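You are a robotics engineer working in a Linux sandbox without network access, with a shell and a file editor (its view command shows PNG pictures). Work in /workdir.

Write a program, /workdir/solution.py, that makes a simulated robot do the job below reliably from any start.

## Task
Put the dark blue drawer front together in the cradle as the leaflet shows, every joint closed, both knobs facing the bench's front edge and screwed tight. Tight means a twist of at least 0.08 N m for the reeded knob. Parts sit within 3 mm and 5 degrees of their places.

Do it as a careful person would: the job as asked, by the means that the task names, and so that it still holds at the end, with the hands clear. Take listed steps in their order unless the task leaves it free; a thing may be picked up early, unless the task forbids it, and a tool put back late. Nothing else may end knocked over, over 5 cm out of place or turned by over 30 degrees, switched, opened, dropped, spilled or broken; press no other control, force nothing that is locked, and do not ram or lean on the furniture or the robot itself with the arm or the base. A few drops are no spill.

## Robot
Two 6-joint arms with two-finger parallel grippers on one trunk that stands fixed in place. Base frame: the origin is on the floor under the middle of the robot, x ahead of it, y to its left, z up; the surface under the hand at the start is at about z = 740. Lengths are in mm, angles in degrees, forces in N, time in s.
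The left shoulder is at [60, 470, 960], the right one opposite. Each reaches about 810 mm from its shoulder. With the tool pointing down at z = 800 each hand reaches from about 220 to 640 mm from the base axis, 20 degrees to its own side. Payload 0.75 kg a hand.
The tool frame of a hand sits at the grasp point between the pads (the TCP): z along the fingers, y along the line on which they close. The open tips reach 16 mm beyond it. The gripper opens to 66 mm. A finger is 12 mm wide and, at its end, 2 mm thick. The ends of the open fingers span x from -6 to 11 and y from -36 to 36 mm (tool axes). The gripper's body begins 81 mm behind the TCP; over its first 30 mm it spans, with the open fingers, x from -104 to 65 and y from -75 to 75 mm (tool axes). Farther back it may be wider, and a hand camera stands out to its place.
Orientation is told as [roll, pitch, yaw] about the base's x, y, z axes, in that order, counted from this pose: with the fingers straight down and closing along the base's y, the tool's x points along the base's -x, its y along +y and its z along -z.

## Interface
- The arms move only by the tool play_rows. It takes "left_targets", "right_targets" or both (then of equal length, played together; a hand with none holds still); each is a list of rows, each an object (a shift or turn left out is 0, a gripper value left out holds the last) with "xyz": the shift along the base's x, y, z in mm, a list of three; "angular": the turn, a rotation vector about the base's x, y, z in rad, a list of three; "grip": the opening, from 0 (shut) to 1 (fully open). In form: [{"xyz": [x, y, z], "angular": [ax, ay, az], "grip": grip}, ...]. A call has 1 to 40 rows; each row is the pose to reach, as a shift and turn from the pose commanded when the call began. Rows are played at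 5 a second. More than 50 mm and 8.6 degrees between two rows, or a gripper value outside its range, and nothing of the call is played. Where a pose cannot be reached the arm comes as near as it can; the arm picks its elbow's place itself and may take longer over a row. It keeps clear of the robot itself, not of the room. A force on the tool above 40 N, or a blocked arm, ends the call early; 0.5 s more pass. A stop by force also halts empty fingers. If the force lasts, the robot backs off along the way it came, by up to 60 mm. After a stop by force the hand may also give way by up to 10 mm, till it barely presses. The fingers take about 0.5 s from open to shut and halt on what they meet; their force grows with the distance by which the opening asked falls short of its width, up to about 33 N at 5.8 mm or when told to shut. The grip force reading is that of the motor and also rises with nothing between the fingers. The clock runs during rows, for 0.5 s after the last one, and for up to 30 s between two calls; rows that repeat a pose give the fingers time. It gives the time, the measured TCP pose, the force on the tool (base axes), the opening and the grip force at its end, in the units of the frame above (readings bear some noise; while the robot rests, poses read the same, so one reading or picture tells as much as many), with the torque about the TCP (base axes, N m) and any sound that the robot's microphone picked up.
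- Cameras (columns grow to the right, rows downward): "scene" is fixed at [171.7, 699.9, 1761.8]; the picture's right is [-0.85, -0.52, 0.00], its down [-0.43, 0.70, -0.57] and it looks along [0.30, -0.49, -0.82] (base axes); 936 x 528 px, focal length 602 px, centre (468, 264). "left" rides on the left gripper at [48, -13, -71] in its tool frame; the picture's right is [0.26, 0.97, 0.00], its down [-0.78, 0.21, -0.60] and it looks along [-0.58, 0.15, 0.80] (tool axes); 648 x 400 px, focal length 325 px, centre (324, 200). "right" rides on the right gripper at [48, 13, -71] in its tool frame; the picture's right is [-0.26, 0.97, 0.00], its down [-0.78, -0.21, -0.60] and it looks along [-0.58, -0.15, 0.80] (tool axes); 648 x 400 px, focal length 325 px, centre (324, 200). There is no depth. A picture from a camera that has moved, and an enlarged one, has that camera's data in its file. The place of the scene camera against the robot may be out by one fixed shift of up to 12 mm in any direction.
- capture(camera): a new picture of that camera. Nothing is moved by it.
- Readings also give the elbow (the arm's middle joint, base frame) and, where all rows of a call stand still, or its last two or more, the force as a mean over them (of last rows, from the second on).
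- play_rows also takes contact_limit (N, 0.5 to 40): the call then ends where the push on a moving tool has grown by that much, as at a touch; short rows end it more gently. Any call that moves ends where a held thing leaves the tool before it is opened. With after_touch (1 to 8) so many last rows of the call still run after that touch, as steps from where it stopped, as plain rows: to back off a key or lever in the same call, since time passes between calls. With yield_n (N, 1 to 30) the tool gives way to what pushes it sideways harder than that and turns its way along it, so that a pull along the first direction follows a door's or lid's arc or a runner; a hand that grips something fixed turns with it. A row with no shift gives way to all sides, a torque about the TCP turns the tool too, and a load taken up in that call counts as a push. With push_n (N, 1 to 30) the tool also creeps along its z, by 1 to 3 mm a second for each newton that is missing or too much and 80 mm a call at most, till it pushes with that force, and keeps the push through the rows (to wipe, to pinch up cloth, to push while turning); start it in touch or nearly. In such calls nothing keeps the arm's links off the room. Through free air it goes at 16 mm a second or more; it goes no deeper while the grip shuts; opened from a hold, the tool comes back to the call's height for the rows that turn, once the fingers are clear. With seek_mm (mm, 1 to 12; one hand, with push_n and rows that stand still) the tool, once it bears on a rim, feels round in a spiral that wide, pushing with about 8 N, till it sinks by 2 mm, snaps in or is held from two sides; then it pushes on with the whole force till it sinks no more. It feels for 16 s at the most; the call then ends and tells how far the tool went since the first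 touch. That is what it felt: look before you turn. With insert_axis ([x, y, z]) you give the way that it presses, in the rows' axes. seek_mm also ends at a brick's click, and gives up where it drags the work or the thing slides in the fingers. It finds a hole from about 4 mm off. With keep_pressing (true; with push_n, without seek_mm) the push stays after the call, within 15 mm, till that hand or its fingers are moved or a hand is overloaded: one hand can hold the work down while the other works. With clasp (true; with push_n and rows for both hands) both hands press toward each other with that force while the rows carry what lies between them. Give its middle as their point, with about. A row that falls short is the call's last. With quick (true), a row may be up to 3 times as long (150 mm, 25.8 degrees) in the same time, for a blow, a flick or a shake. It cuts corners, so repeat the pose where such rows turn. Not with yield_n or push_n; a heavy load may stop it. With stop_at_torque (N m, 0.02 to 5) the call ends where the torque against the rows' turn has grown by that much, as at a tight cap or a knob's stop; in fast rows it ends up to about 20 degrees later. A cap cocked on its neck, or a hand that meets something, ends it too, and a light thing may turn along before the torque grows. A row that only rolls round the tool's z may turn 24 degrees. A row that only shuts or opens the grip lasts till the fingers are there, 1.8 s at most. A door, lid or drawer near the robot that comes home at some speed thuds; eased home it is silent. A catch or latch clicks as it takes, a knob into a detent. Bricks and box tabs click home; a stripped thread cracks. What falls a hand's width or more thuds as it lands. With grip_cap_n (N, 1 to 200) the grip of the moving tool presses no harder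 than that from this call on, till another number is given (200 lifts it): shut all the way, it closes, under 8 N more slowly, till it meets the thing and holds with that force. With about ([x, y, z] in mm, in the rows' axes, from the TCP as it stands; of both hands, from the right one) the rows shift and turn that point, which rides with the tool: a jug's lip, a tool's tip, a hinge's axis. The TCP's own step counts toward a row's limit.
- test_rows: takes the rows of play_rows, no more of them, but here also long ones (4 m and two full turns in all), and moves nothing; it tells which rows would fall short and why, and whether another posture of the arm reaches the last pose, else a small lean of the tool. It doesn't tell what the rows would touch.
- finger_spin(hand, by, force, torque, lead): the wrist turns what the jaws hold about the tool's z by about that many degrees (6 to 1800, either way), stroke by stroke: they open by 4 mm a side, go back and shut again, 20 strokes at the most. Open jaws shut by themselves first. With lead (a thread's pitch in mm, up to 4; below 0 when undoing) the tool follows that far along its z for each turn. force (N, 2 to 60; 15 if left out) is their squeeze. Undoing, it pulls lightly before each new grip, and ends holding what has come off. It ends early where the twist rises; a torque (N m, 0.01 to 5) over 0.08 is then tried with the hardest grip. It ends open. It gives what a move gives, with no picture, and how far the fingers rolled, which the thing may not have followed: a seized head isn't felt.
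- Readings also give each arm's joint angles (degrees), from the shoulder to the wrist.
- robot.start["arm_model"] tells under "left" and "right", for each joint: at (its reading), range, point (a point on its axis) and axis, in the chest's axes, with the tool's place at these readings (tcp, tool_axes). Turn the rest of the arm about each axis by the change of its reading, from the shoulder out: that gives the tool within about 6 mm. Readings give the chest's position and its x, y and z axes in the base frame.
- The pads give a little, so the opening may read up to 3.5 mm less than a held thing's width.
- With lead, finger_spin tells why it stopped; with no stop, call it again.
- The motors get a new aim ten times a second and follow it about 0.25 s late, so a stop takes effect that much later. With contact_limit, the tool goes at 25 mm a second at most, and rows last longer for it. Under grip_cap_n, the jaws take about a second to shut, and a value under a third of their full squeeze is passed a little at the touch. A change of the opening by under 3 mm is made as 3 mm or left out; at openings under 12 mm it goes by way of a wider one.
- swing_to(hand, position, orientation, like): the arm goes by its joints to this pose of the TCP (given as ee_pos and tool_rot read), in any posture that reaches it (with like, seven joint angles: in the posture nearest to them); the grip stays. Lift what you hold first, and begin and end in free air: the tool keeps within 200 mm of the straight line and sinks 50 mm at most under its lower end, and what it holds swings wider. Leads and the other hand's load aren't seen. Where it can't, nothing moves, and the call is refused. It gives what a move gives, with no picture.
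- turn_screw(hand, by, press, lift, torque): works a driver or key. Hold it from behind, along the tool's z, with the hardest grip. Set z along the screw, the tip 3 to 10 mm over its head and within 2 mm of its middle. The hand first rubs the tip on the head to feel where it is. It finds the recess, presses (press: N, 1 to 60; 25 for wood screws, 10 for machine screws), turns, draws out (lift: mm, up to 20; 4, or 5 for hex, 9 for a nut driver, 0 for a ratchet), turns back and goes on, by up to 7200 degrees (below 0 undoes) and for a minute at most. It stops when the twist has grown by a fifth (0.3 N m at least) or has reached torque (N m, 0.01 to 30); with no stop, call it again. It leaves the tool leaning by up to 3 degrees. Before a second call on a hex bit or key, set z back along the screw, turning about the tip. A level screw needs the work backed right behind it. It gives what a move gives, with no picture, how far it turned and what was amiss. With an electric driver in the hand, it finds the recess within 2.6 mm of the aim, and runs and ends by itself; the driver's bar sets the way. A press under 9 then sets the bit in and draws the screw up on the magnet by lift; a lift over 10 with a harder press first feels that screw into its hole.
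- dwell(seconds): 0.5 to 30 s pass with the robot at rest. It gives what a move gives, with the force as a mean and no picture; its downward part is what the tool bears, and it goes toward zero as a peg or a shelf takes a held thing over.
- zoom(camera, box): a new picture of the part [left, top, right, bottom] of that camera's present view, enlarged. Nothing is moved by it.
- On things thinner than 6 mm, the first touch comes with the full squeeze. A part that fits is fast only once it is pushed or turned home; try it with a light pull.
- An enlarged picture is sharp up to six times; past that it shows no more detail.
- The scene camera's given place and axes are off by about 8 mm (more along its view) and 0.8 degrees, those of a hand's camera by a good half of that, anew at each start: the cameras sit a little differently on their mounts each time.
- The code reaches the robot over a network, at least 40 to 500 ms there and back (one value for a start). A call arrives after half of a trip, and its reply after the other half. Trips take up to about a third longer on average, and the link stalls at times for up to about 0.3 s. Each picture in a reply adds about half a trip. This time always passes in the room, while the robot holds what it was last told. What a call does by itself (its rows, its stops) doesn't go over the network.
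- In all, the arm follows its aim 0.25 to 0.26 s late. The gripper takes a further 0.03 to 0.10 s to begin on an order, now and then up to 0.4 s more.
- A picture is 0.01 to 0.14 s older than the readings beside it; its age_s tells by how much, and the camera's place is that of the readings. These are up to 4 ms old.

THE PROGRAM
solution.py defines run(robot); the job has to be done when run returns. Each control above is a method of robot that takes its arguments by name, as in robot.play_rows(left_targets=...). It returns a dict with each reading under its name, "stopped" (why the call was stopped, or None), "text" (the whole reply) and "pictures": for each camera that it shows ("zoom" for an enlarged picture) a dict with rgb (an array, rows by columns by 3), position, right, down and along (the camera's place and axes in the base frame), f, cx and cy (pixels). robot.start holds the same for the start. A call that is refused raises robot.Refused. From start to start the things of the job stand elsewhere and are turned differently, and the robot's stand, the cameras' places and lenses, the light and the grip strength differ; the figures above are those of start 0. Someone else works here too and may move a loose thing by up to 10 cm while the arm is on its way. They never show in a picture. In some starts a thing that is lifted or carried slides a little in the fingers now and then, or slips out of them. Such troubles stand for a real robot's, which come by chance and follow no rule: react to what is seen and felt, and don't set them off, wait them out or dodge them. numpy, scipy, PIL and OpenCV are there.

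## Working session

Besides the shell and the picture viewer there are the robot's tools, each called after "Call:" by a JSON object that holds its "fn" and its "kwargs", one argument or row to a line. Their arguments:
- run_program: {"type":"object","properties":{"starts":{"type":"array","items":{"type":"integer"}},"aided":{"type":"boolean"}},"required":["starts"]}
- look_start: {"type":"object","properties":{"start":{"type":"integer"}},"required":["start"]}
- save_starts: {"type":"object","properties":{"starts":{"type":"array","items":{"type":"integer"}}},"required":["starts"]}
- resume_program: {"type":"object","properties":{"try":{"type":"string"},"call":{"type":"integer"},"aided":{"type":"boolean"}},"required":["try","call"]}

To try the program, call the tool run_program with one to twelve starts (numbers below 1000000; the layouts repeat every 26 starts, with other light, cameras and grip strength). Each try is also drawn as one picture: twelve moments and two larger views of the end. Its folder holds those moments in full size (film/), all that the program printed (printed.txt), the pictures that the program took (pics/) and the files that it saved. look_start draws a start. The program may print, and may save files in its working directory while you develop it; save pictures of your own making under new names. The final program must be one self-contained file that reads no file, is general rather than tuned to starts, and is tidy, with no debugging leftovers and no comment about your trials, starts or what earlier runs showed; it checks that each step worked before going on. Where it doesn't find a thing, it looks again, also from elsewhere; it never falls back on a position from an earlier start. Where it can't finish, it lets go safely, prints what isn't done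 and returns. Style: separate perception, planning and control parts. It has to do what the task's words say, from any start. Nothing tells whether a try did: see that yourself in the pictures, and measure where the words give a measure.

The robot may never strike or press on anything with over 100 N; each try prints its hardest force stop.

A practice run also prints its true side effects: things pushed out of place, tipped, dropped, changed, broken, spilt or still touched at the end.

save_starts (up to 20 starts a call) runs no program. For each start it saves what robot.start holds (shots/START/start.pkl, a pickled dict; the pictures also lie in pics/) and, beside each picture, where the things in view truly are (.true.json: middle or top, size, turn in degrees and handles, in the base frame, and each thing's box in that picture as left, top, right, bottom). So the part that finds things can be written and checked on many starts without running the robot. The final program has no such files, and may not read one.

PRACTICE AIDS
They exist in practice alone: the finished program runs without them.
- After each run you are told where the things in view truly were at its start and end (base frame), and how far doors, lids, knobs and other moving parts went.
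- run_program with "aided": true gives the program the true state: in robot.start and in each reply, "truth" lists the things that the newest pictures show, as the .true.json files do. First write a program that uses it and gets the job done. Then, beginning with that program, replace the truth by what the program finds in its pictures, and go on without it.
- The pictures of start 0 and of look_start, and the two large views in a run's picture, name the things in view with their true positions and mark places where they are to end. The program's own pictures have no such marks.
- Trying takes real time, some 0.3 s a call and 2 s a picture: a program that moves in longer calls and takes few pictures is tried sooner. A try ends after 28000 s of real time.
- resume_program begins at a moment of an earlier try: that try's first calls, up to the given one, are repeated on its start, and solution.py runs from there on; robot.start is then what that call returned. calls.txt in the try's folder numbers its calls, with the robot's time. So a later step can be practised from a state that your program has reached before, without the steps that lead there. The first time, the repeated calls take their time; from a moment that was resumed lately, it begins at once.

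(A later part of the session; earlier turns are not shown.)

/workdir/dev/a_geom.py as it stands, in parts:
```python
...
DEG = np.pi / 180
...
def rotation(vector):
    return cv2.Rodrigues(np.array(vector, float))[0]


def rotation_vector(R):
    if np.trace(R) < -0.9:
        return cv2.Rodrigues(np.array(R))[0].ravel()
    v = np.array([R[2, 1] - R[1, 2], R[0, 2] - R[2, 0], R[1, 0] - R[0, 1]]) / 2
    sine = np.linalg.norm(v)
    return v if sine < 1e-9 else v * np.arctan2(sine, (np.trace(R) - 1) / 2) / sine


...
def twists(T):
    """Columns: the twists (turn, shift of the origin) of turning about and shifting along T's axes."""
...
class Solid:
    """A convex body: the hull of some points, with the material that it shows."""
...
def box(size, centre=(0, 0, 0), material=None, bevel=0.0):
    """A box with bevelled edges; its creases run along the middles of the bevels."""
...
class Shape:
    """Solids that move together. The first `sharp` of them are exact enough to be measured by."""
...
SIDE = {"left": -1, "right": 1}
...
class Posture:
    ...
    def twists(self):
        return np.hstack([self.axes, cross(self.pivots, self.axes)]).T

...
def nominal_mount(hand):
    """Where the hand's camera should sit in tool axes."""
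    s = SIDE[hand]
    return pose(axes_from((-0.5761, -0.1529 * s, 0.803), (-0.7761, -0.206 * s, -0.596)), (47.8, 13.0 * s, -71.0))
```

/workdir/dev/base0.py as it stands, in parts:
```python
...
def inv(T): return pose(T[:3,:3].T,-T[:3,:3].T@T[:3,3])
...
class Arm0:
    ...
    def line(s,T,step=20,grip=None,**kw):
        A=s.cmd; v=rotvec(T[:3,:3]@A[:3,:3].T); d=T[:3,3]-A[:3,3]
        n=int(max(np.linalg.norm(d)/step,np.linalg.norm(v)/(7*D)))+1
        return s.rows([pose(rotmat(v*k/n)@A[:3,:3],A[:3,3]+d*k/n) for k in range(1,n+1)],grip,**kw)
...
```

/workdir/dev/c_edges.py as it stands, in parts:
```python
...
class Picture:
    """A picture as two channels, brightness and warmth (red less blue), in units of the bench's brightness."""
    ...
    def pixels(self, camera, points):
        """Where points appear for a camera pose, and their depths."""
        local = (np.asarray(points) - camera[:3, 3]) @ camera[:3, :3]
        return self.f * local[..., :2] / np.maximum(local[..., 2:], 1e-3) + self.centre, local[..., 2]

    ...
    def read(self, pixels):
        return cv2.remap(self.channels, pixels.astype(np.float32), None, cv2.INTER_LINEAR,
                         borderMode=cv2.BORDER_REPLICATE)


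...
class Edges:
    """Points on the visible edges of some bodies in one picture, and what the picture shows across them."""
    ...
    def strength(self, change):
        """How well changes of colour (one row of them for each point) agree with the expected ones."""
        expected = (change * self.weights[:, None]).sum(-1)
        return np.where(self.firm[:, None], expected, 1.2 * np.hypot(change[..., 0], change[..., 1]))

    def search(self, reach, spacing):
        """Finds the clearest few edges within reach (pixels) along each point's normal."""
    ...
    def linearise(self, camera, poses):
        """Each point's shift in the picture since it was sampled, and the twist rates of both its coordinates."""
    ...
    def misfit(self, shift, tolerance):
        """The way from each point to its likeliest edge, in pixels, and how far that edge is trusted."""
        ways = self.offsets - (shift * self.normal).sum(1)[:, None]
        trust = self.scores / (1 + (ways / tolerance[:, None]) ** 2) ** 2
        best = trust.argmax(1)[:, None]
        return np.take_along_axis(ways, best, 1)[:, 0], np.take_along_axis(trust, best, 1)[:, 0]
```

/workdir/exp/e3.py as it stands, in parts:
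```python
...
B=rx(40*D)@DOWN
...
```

View /tmp/a.png

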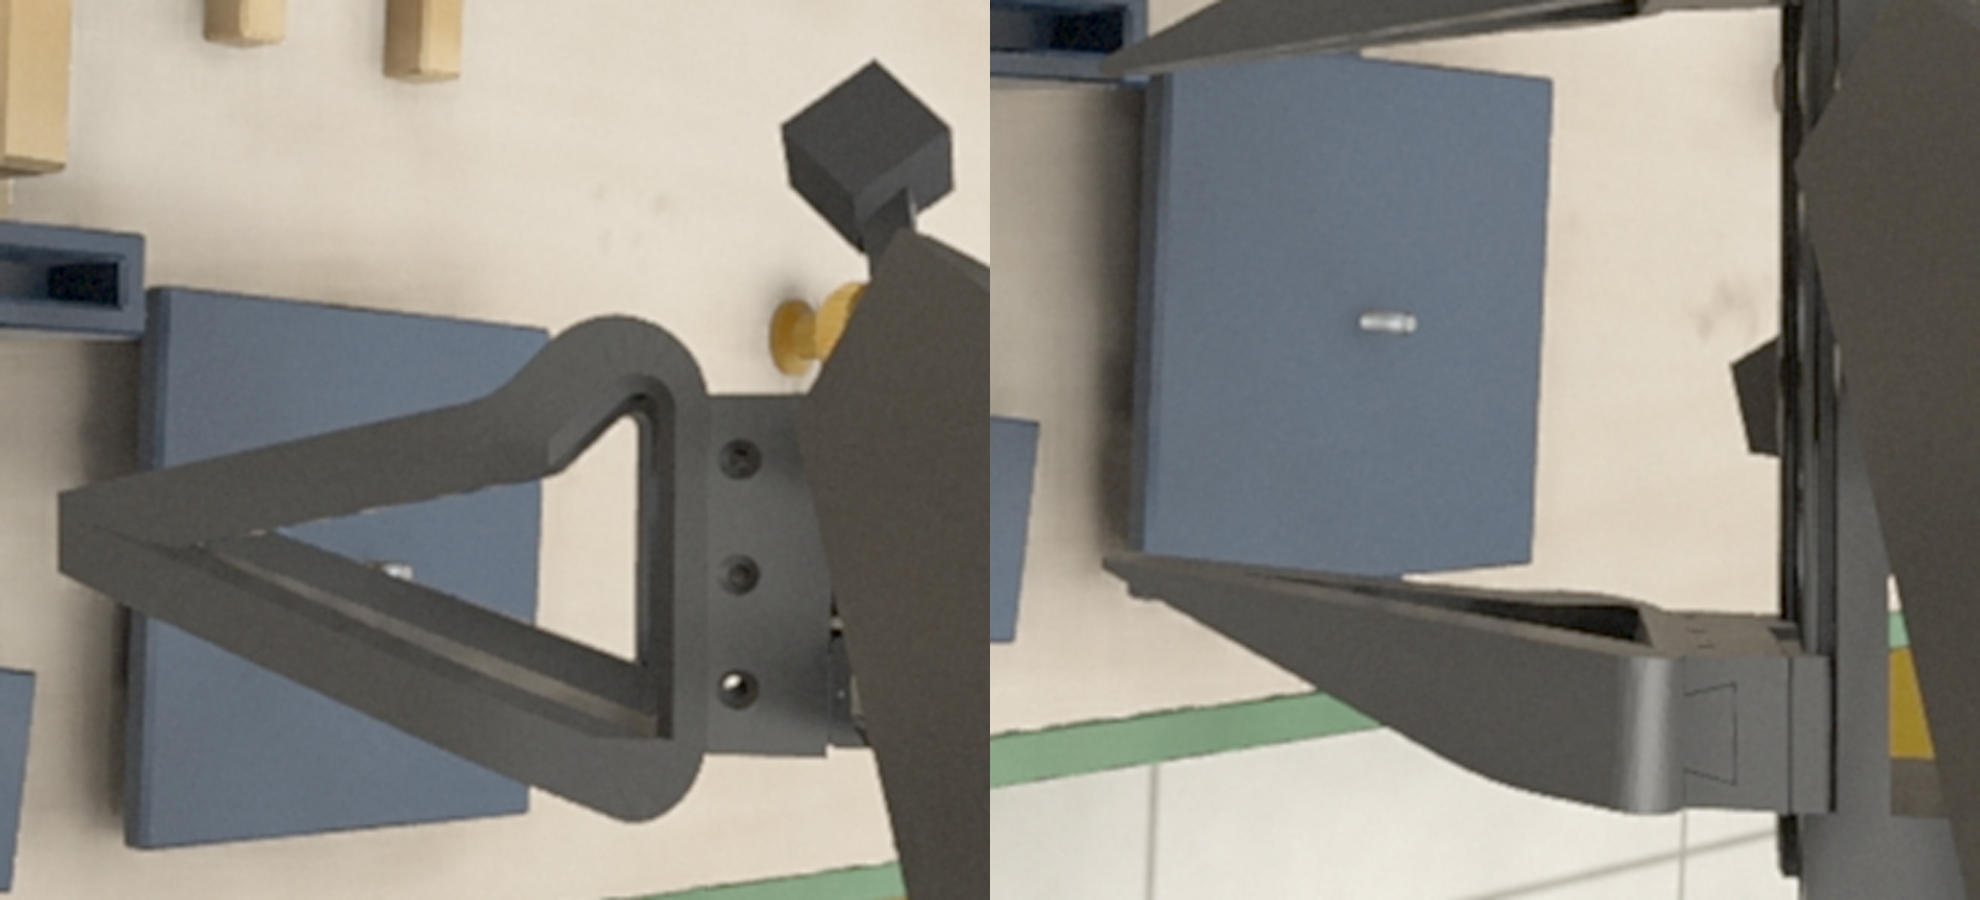

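```bash
cd /workdir; cat > dev/d_belief.py <<'EOF'

# ======================================================================================
# Perception: the joint estimate of all poses and of the robot's own errors
# ======================================================================================


class Belief:
    """Named values (poses or vectors) with one covariance. A pose varies by a turn and shift in its own axes."""

    def __init__(self):
        self.values, self.slots, self.cov = {}, {}, np.zeros((0, 0))

    def put(self, name, value, sigma):
        """Sets a value that owes nothing to the others; sigma is a vector or a root of its covariance."""
        self.drop(name)
        root = np.diag(sigma) if np.ndim(sigma) == 1 else sigma
        n, size = len(self.cov), len(root)
        self.values[name], self.slots[name] = value, slice(n, n + size)
        self.cov = np.pad(self.cov, (0, size))
        self.cov[n:, n:] = root @ root.T

    def drop(self, name):
        if name in self.slots:
            gone = self.slots.pop(name)
            size = gone.stop - gone.start
            del self.values[name]
            self.cov = np.delete(np.delete(self.cov, gone, 0), gone, 1)
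            self.slots = {key: slice(s.start - size, s.stop - size) if s.start > gone.start else s
                          for key, s in self.slots.items()}

    def loosen(self, name, sigma):
        root = np.diag(sigma) if np.ndim(sigma) == 1 else sigma
        self.cov[self.slots[name], self.slots[name]] += root @ root.T

    def follow(self, name, source, keep, sigma):
        """Adds a vector that keeps a share of another one, and is as uncertain as sigma without it."""
        self.put(name, keep * self.values[source], sigma * np.sqrt(1 - keep ** 2))
        new, old = self.slots[name], self.slots[source]
        self.cov[new, new] += np.outer(keep, keep) * self.cov[old, old]
        self.cov[new, :new.start] = keep[:, None] * self.cov[old, :new.start]
        self.cov[:new.start, new] = self.cov[new, :new.start].T

    def varied(self, step):
        values = {}
        for name, value in self.values.items():
            part = step[self.slots[name]]
            values[name] = value + part if value.ndim == 1 else value @ pose(rotation(part[:3]), part[3:])
        return values

    def state(self):
        return dict(self.values), dict(self.slots), self.cov.copy()

    def restore(self, state):
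        self.values, self.slots, self.cov = dict(state[0]), dict(state[1]), state[2].copy()

    def locate(self, frame, values=None, known=None):
        """A frame's pose, and its twist for a change of each of the belief's numbers."""
        known = {} if known is None else known
        if frame not in known:
            if frame is None:
                known[frame] = np.eye(4), np.zeros((6, len(self.cov)))
            else:
                values = values or self.values
                known[frame] = frame.place(values, self.slots, *self.locate(frame.parent, values, known))
        return known[frame]

    def pose(self, frame):
        return self.locate(frame)[0]

    def doubt(self, frame, against=None):
        """The standard deviations of a frame's turn about and shift along its axes, relative to another."""
        T, J = self.locate(frame)
        J = np.linalg.solve(twists(T), J - self.locate(against)[1])
        return np.sqrt(np.maximum(((J @ self.cov) * J).sum(1), 0))


class Frame:
    """A frame that stands in its parent (None: the base) at a pose of the belief."""

    def __init__(self, name, parent=None):
        self.name, self.parent = name, parent

    def place(self, values, slots, T, J):
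        T, J = T @ values[self.name], J.copy()
        J[:, slots[self.name]] += twists(T)
        return T, J


class View:
    """A picture with its camera's frame and the (frame, shape) pairs of all that may show in it."""

    def __init__(self, picture, camera, bodies):
        self.picture, self.camera, self.bodies = picture, camera, bodies


class Fit:
    """Moves the belief till the edges of the wanted frames lie on the edges in the views."""

    INDEPENDENT_POINTS = 30

    def __init__(self, belief, views, wanted, spacing=9):
        self.belief, self.views, self.wanted, self.spacing = belief, views, wanted, spacing
        self.prior = np.linalg.inv(belief.cov)
        self.root = np.linalg.cholesky(belief.cov)
        self.step = np.zeros(len(belief.cov))
        self.information = self.prior
        self.counts = {frame: np.zeros(2) for frame in wanted}

    def run(self, sweep=True):
        self._sample()
        if sweep and self._sweep():
            self._sample()
        for reach, tolerances in ((8, (4.0, 2.5, 1.5)), (4, (1.2, 0.8, 0.7))):
            if reach == 4:
                self._sample()
            for edges in self.edges:
                edges.search(reach, self.spacing)
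            for tolerance in tolerances:
                self._descend(tolerance)
        return self

    def support(self, frame):
        """The share of a frame's expected strong edge points that were found in place, and their number."""
        found, expected = self.counts[frame]
        return found / max(expected, 1), expected

    def surprise(self):
        return np.sqrt(self.step @ self.prior @ self.step)

    def accept(self):
        self.belief.values = self.belief.varied(self.step)
        cov = np.linalg.inv(self.information)
        self.belief.cov = (cov + cov.T) / 2

    def _placed(self):
        values, known = self.belief.varied(self.step), {}
        return lambda frame: self.belief.locate(frame, values, known)

    def _sample(self):
        locate = self._placed()
        self.seen, self.edges = [], []
        for view in self.views:
            wanted = [b for b, (frame, _) in enumerate(view.bodies) if frame in self.wanted]
            placed = [(locate(frame)[0], shape) for frame, shape in view.bodies]
            edges = Edges(view.picture, locate(view.camera)[0], placed, wanted, self.spacing)
            if len(edges.body):
                self.seen.append(view)
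                self.edges.append(edges)

    def _linearise(self, view, edges, locate):
        numbers = np.unique(edges.body)
        camera, camera_rate = locate(view.camera)
        shift, rates = edges.linearise(camera, {b: locate(view.bodies[b][0])[0] for b in numbers})
        return shift, rates, {b: locate(view.bodies[b][0])[1] - camera_rate for b in numbers}

    def _sweep(self):
        """Tries a grid along the belief's three most telling doubts; True if that moved the estimate."""
        locate, movers = self._placed(), []
        for view, edges in zip(self.seen, self.edges):
            _, rates, relative = self._linearise(view, edges, locate)
            mover = np.zeros((len(rates), 2, len(self.step)))
            for b, J in relative.items():
                mover[edges.body == b] = rates[edges.body == b] @ (J @ self.root)
            movers.append(mover)
        if not movers:
            return False
        across = np.vstack([np.einsum("nc,nck->nk", e.normal, m) for e, m in zip(self.edges, movers)])
        _, sizes, modes = np.linalg.svd(across, full_matrices=False)
        sizes = sizes[:3] / np.sqrt(len(across))
        if sizes[0] < 2:
            return False
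        pitch = max(1.5, (np.prod(np.maximum(6 * sizes, 2)) / 2500) ** (1 / len(sizes)))
        ticks = [np.arange(-int(3 * s / pitch), int(3 * s / pitch) + 1) * pitch / max(s, 1e-6) for s in sizes]
        grid = np.array(list(itertools.product(*ticks)))
        grid = grid[(grid ** 2).sum(1) < 10]
        score, count = np.zeros(len(grid)), 0
        for edges, mover in zip(self.edges, movers):
            places = edges.pixels[:, None] + np.einsum("nck,gk->ngc", mover @ modes[:len(sizes)].T, grid)
            half = edges.normal[:, None] * (0.8 + pitch * 0.8)
            change = edges.picture.read(places + half) - edges.picture.read(places - half)
            score += np.clip(edges.strength(change), 0, np.where(edges.firm, 0.3, 0.1)[:, None]).sum(0)
            count += len(places)
        best = np.argmax(score / count - 0.002 * (grid ** 2).sum(1))
        self.step = self.step + self.root @ (grid[best] @ modes[:len(sizes)])
        return True

    def _descend(self, tolerance):
        locate = self._placed()
        information, pull = self.prior.copy(), -self.prior @ self.step
        self.counts = {frame: np.zeros(2) for frame in self.wanted}
        for view, edges in zip(self.seen, self.edges):
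            shift, rates, relative = self._linearise(view, edges, locate)
            rows = np.einsum("nc,nck->nk", edges.normal, rates)
            noise = np.hypot(0.4, edges.blur * edges.picture.f / edges.depth)
            ways, trust = edges.misfit(shift, np.hypot(tolerance, 2 * noise))
            weight = trust / noise ** 2
            for b, J in relative.items():
                own = edges.body == b
                weighted = rows[own].T * weight[own] * min(1, self.INDEPENDENT_POINTS / own.sum())
                information += J.T @ (weighted @ rows[own]) @ J
                pull += J.T @ (weighted @ ways[own])
                self.counts[view.bodies[b][0]] += (trust[own & edges.firm] > 0.2).sum(), (own & edges.firm).sum()
        self.information = information
        self.step = self.step + np.linalg.solve(information, pull)

EOF
cat > dev/b_parts.py <<'EOF'

# ======================================================================================
# Models: what things look like
# ======================================================================================

PAINT, WOOD, PLY, BENCH, BRASS, STEEL, ROBOT, GREEN, UNKNOWN = range(9)


def contrast_table():
    """Weights of the change in brightness, warmth and green on passing from one material to another."""
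    table = np.zeros((9, 9, 3))
    pairs = {(PAINT, BENCH): (0.9, 0.4, 0), (PAINT, PLY): (0.8, 0.5, 0), (PAINT, WOOD): (0.6, 0.7, 0),
             (PAINT, BRASS): (0.1, 1.2, 0), (PAINT, STEEL): (1.0, 0.3, 0), (PAINT, GREEN): (0.6, 0.4, 1.5),
             (WOOD, BENCH): (0, -2.0, 0), (WOOD, PLY): (0.4, -1.8, 0), (PLY, BENCH): (0, -3.0, 0),
             (BRASS, BENCH): (0.4, -1.2, 0), (BRASS, PLY): (0.6, -1.2, 0), (STEEL, PLY): (0.8, 1.2, 0),
             (ROBOT, BENCH): (1.0, 0, 0), (ROBOT, PLY): (1.0, 0.2, 0), (ROBOT, WOOD): (0.8, 0.5, 0),
             (ROBOT, BRASS): (0.2, 1.0, 0), (GREEN, BENCH): (0.5, 0.3, -1.8)}
    for (a, b), weights in pairs.items():
        table[a, b], table[b, a] = weights, -np.array(weights)
    return table


CONTRAST = contrast_table()

EOF
cat > exp/off.py <<'EOF'
import sys,pickle,json,time,glob
src=''.join(open('/workdir/dev/'+f).read() for f in ('a_geom.py','b_parts.py','c_edges.py','d_belief.py'))
exec(compile(src,'core','exec'))
np.set_printoptions(precision=2,suppress=True,linewidth=190)
from scipy.optimize import least_squares
def finger(p,s):
    xa,xb,sa,sb,g,t0,st,z1,t2,xc,zc,r,tb,zk,xk=p
    pts=[]
    for z,t in ((16,t0),(z1,t0+st*(16-z1)),(-48,t2)):
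        d=16-z
        pts+=[(x,y,z) for x in (xa-sa*d,xb+sb*d) for y in (g*d,t)]
    bul=[(xc+r*np.cos(a),y,zc+r*np.sin(a)) for a in np.arange(-90,60,20)*DEG for y in (g*(16-zc-r*np.sin(a)),tb)]
    bul+=[(xk,g*(16-zk),zk),(xk,tb-3,zk),(0,g*(16-zk),zk),(0,tb-3,zk),(0,g*(16-zc+r),zc-r),(0,tb,zc-r)]
    base=[(x,y,z) for x in(-19.5,19.5) for y in (g*72,tb) for z in(-54,-81)]
    return [np.array(q)*(1,s,1) for q in (pts,bul,base)]
def overlay(rgb,E,shift=None,k=2,gam=0.7):
    im=cv2.resize((255*(rgb/255.)**gam).astype(np.uint8),None,fx=k,fy=k,interpolation=cv2.INTER_CUBIC)
    for e in E:
        sh=np.zeros_like(e.pixels) if shift is None else shift
        if hasattr(e,'offsets'): w,t=e.misfit(sh,np.full(len(sh),1.5))
        else: t=np.ones(len(sh))
        for u,n,tt,f in zip(e.pixels+sh,e.normal,t,e.firm):
            c=((0,255,0) if f else (0,220,255)) if tt>0.2 else (255,0,0)
            a=((u+0.5)*k-0.5); tn=np.array([n[1],-n[0]])*2*k
            cv2.line(im,tuple((16*(a-tn)).astype(int).tolist()),tuple((16*(a+tn)).astype(int).tolist()),c,1,cv2.LINE_AA,4)
    return im
def sheet(ims,cols,path='/tmp/a.png'):
    h=max(i.shape[0] for i in ims); w=max(i.shape[1] for i in ims)
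    W=np.zeros((h*((len(ims)+cols-1)//cols),w*cols,3),np.uint8)
    for k,i in enumerate(ims): W[k//cols*h:k//cols*h+i.shape[0],k%cols*w:k%cols*w+i.shape[1]]=i
    cv2.imwrite(path,W[...,::-1])
EOF
cat > exp/fitfinger.py <<'EOF'
exec(open('/workdir/exp/off.py').read())
from scipy.ndimage import map_coordinates, distance_transform_edt as edt
cams=[]
for s in range(26):
    d=pickle.load(open(f'shots/{s}/start.pkl','rb'))
    for h in SIDE: cams.append((h,[(d[h+'_grip_width'],d['pictures'][h])]))
for s in (3,7,18,22):
    L=pickle.load(open(f'runs/006_start{s}/log.pkl','rb'))['log']
    for h in SIDE:
        cams[2*s+(h=='right')][1].extend((e['r'][h+'_grip_width'],e['pics'][h]) for e in L[1:15] if e['r'][h+'_grip_width']<60)
p=np.array([-4.5,4.5,0.38,0.21,0.08,1.5,0.42,-22,24,16,-46,10,24,-32,14.])
mounts=[np.zeros(6) for c in cams]
def mnt(h,m): return nominal_mount(h)@pose(rotation(m[:3]*DEG),m[3:])
pics=[[Picture(r) for w,r in c[1]] for c in cams]
sheetbox=box((3000,3000,10),(0,0,900),BENCH); back=Shape([sheetbox,box((10,3000,3000),(-900,0,0),BENCH),box((3000,10,3000),(0,900,0),BENCH),box((3000,10,3000),(0,-900,0),BENCH)],0)
def bodies(p,w): 
    return [(pose(None,(0,s*w/2,0)),SH[s]) for s in(-1,1)]+[(np.eye(4),back)]
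for it,reach in enumerate((30,20,12,8,5,4,3)):
    SH={s:Shape([Solid(q,ROBOT) for q in finger(p,s)],2) for s in(-1,1)}
    data=[]; EE=[]
    for ci,((h,lst),pc) in enumerate(zip(cams,pics)):
        for (w,r),pic in zip(lst,pc):
            C=mnt(h,mounts[ci]); B=bodies(p,w)
            e=Edges(pic,C,B,[0,1],14); e.search(reach,9); EE.append((r['rgb'],e))
            way,t=e.misfit(np.zeros_like(e.pixels),np.full(len(e.pixels),float(reach)))
            ok=(t>0.3)&e.firm
            # barycentric weights on the hull edge
            idx=[];
            for b,x in zip(e.body[ok],e.local[ok]):
                sh=B[b][1]; v=sh.ends-sh.starts; tt=((x-sh.starts)*v).sum(1)/(v*v).sum(1); k=np.linalg.norm(sh.starts+tt[:,None]*v-x,axis=1).argmin()
                i=np.linalg.norm(sh.points-sh.starts[k],axis=1).argmin(); j=np.linalg.norm(sh.points-sh.ends[k],axis=1).argmin()
                idx.append((i,j,tt[k],2*b-1))
            data.append((ci,w,pic,np.array(idx),e.normal[ok],(e.pixels+way[:,None]*e.normal)[ok],e.depth[ok]))
    def res(x):
        P=np.vstack(finger(x[:len(p)],1)); M=x[len(p):].reshape(-1,6); out=[]
        Cs=[mnt(c[0],m) for c,m in zip(cams,M)]
        for ci,w,pic,idx,n,u,dep in data:
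            X=P[idx[:,0].astype(int)]*(1-idx[:,2:3])+P[idx[:,1].astype(int)]*idx[:,2:3]; X[:,1]=(X[:,1]+w/2)*idx[:,3]
            out.append(((pic.pixels(Cs[ci],X)[0]-u)*n).sum(1)*np.minimum(dep/70,1)**2)
        return np.concatenate(out+[(M/[.4,.4,.4,2.5,2.5,2.5]).ravel()*0.7,(x[:len(p)]-p)*0.3])
    from scipy.sparse import lil_matrix
    n=sum(len(d[3]) for d in data); S=lil_matrix((n+6*len(cams)+len(p),len(p)+6*len(cams))); S[:,:len(p)]=1; o=0
    for d in data: S[o:o+len(d[3]),len(p)+6*d[0]:len(p)+6*d[0]+6]=1; o+=len(d[3])
    for k in range(6*len(cams)): S[n+k,len(p)+k]=1
    r=least_squares(res,np.r_[p,np.ravel(mounts)],jac_sparsity=S,loss='soft_l1',f_scale=max(0.7,reach/6),max_nfev=25,x_scale='jac')
    p=r.x[:len(p)]; mounts=list(r.x[len(p):].reshape(-1,6))
    print(it,np.median(abs(r.fun[:n])),p.round(3).tolist(),np.mean(mounts,0),np.std(mounts,0),flush=True)
pickle.dump((p,mounts),open('exp/finger.pkl','wb'))
sheet([overlay(EE[k][0],[EE[k][1]],k=1) for k in (0,1,7,8,9,14,15,16,30)],3)
EOF
time python3 exp/fitfinger.py
```

```text
0 1.2716645751893458 [-2.1, 7.128, 0.375, 0.174, 0.092, 2.408, 0.439, -22.715, 26.37, 6.835, -43.497, 16.409, 25.762, -37.339, 7.169] [ 0.2   0.07 -0.2  -0.32  0.08  0.16] [2.1  1.79 1.09 3.15 2.54 5.43]
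1 0.6127995298778129 [-2.436, 7.501, 0.357, 0.183, 0.093, 1.041, 0.465, -25.229, 22.953, 5.36, -40.74, 15.611, 27.701, -37.339, 7.169] [ 0.09 -0.05 -0.17 -0.2   0.29 -0.1 ] [1.25 1.43 0.77 2.94 2.67 5.93]
2 0.3225301542698526 [-2.307, 7.78, 0.357, 0.195, 0.097, 0.943, 0.448, -29.055, 16.84, 0.305, -42.35, 20.563, 27.854, -37.339, 7.169] [ 0.05 -0.01 -0.1  -0.29  0.04 -0.36] [0.88 0.69 0.51 2.7  2.88 5.79]
3 0.20451991663506836 [-2.022, 8.157, 0.347, 0.2, 0.094, 0.746, 0.438, -52.604, 17.303, -3.465, -45.338, 25.474, 27.151, -34.918, 7.169] [-0.07 -0.02 -0.09 -0.3  -0.34 -0.59] [0.76 0.57 0.44 2.6  2.83 5.64]
4 0.13708504305764735 [-2.236, 7.911, 0.352, 0.204, 0.096, 0.88, 0.428, -53.024, 17.303, -6.043, -45.526, 27.324, 27.373, -34.476, 7.169] [-0.02 -0.01 -0.07 -0.3  -0.17 -0.35] [0.56 0.36 0.41 2.57 2.83 5.6 ]
5 0.1169541668868263 [-2.416, 7.623, 0.352, 0.207, 0.096, 1.179, 0.42, -52.857, 17.303, -5.829, -44.894, 26.507, 27.647, -34.476, 7.169] [-0.01  0.02 -0.08 -0.37 -0.04 -0.18] [0.5  0.36 0.43 2.63 2.84 5.53]
6 0.10555655809599294 [-2.434, 7.585, 0.354, 0.208, 0.096, 1.268, 0.418, -53.079, 17.303, -5.318, -44.761, 25.908, 27.718, -34.476, 7.169] [-0.01  0.04 -0.09 -0.38 -0.05 -0.15] [0.45 0.4  0.43 2.67 2.89 5.6 ]
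real	0m29.545s
user	0m26.301s
sys	0m0.866s
```

View /tmp/a.png

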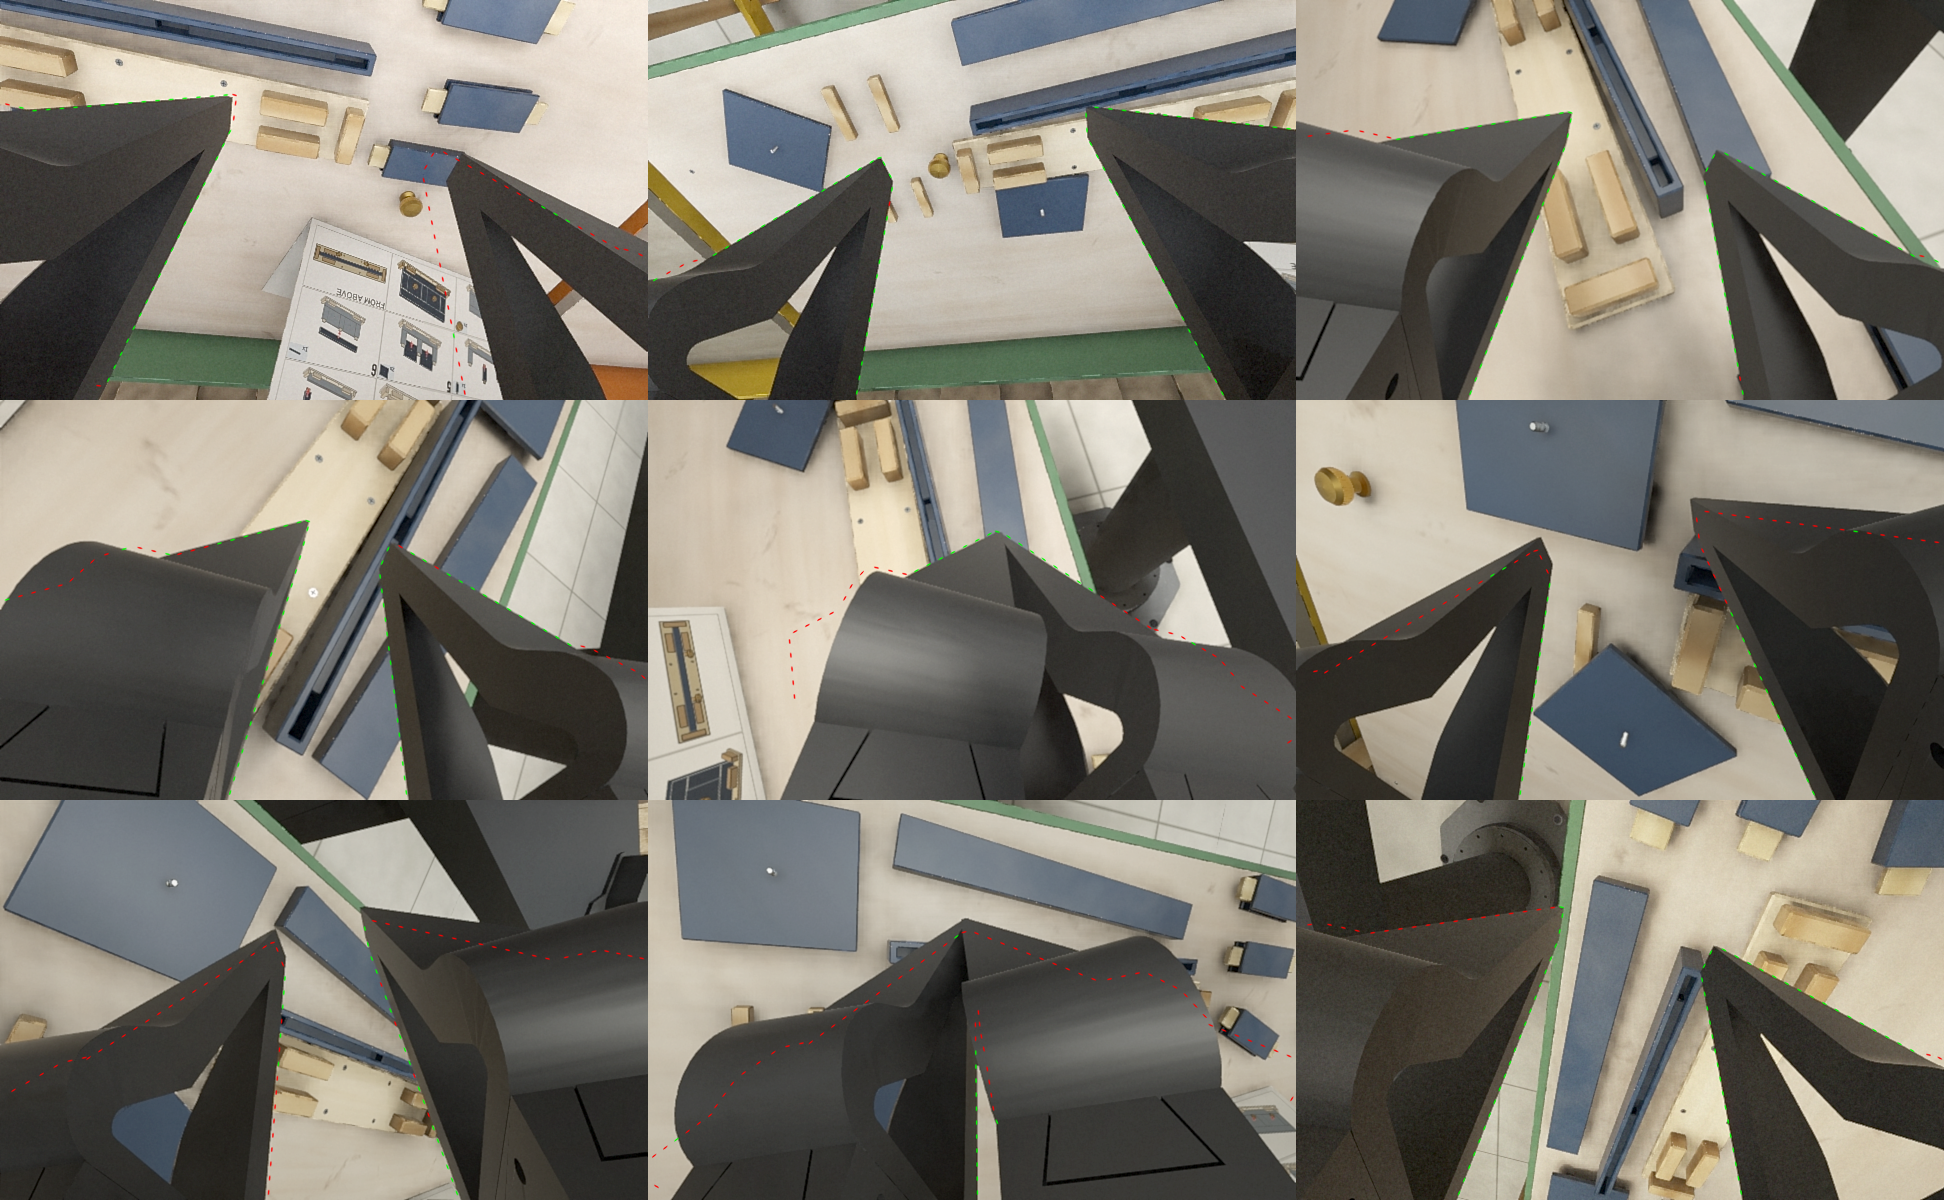

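```bash
cd /workdir; python3 - <<'EOF'
s=open('exp/fitfinger.py').read()
s=s.replace("p=np.array([-4.5,4.5,0.38,0.21,0.08,1.5,0.42,-22,24,16,-46,10,24,-32,14.])","p=np.array([-2.43,7.59,0.354,0.208,0.096,1.27,0.418,-28,25,15,-45,10,26,-33,17.])")
s=s.replace("for it,reach in enumerate((30,20,12,8,5,4,3)):","""class Fix:
    def __init__(s,T,parent=None): s.T,s.parent=T,parent
    def place(s,v,sl,T,J): return T@s.T,J
def init():
  SH={s:Shape([Solid(q,ROBOT) for q in finger(p,s)],1) for s in(-1,1)}
  for ci,((h,lst),pc) in enumerate(zip(cams,pics)):
    B=Belief(); B.put('m',np.eye(4),np.array([.4*DEG]*3+[2.8,2.8,4.5])); cam=Frame('m',Fix(nominal_mount(h)))
    V=[];W=[]
    for (w,r),pic in list(zip(lst,pc))[:1]:
        fr=[Fix(pose(None,(0,s*w/2,0))) for s in(-1,1)]; W+=fr
        V.append(View(pic,cam,[(fr[0],SH[-1]),(fr[1],SH[1]),(Fix(np.eye(4)),back)]))
    for k in range(2):
        t=time.time(); F=Fit(B,V,W,12).run(); B.values=B.varied(F.step)
        if k==0: B.cov=B.cov*0.1
    m=B.values['m']; mounts[ci]=np.r_[rotation_vector(m[:3,:3])/DEG,m[:3,3]]
    sup=[round(F.support(f)[0],2) for f in W]
    if min(sup)<0.6: print(ci,mounts[ci],sup,round(time.time()-t,3))
init()
for it,reach in enumerate((30,20,12,8,5,4,3)):""")
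s=s.replace("ok=(t>0.3)&e.firm","ok=(t>0.3)&e.firm")
s=s.replace("(x[:len(p)]-p)*0.3","(x[:len(p)]-p)*np.array([3,3,100,100,100,3,100,30,30,1,1,1,1,1,1])")
open('exp/fitfinger.py','w').write(s)
EOF
time python3 exp/fitfinger.py
```

```text
0 0.39150519097366876 [-2.293, 7.984, 0.359, 0.199, 0.097, 0.978, 0.428, -28.011, 25.012, 12.491, -48.164, 13.091, 25.3, -33.0, 17.0] [ 0.21 -0.18  0.02  0.07  0.68 -0.42] [0.52 0.56 0.35 2.84 2.77 4.71]
1 0.2852628159018833 [-2.294, 7.902, 0.35, 0.203, 0.093, 0.871, 0.425, -28.037, 25.041, 15.576, -49.913, 10.894, 24.867, -32.971, 16.864] [ 0.11 -0.1   0.01 -0.09  0.59 -0.45] [0.43 0.43 0.34 2.76 2.81 4.7 ]
2 0.20519273146056893 [-2.33, 7.766, 0.343, 0.208, 0.091, 0.916, 0.42, -28.06, 25.084, 17.078, -50.442, 9.797, 24.727, -34.488, 17.945] [-0.02 -0.02 -0.01 -0.23  0.44 -0.53] [0.33 0.29 0.32 2.62 2.81 4.74]
3 0.16905039983411518 [-2.289, 7.767, 0.342, 0.21, 0.091, 1.048, 0.415, -28.077, 25.131, 16.995, -50.269, 9.888, 24.783, -35.019, 18.009] [-0.03  0.   -0.02 -0.28  0.37 -0.52] [0.31 0.29 0.3  2.57 2.8  4.75]
4 0.14263649748045457 [-2.253, 7.764, 0.345, 0.211, 0.092, 1.179, 0.412, -28.09, 25.243, 16.739, -50.203, 10.099, 24.87, -35.336, 18.118] [-0.03  0.01 -0.02 -0.29  0.32 -0.52] [0.31 0.29 0.3  2.59 2.79 4.75]
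5 0.13341887177830075 [-2.23, 7.766, 0.346, 0.211, 0.093, 1.237, 0.411, -28.1, 25.328, 16.454, -50.214, 10.376, 24.903, -35.619, 18.243] [-0.03  0.01 -0.02 -0.3   0.31 -0.52] [0.31 0.3  0.3  2.61 2.78 4.76]
6 0.12424181355586353 [-2.205, 7.785, 0.35, 0.211, 0.095, 1.264, 0.412, -28.107, 25.357, 16.075, -50.1, 10.649, 25.114, -35.724, 18.242] [-0.05  0.01 -0.02 -0.3   0.25 -0.53] [0.31 0.32 0.29 2.66 2.79 4.76]
real	0m19.748s
user	0m17.570s
sys	0m0.565s
```

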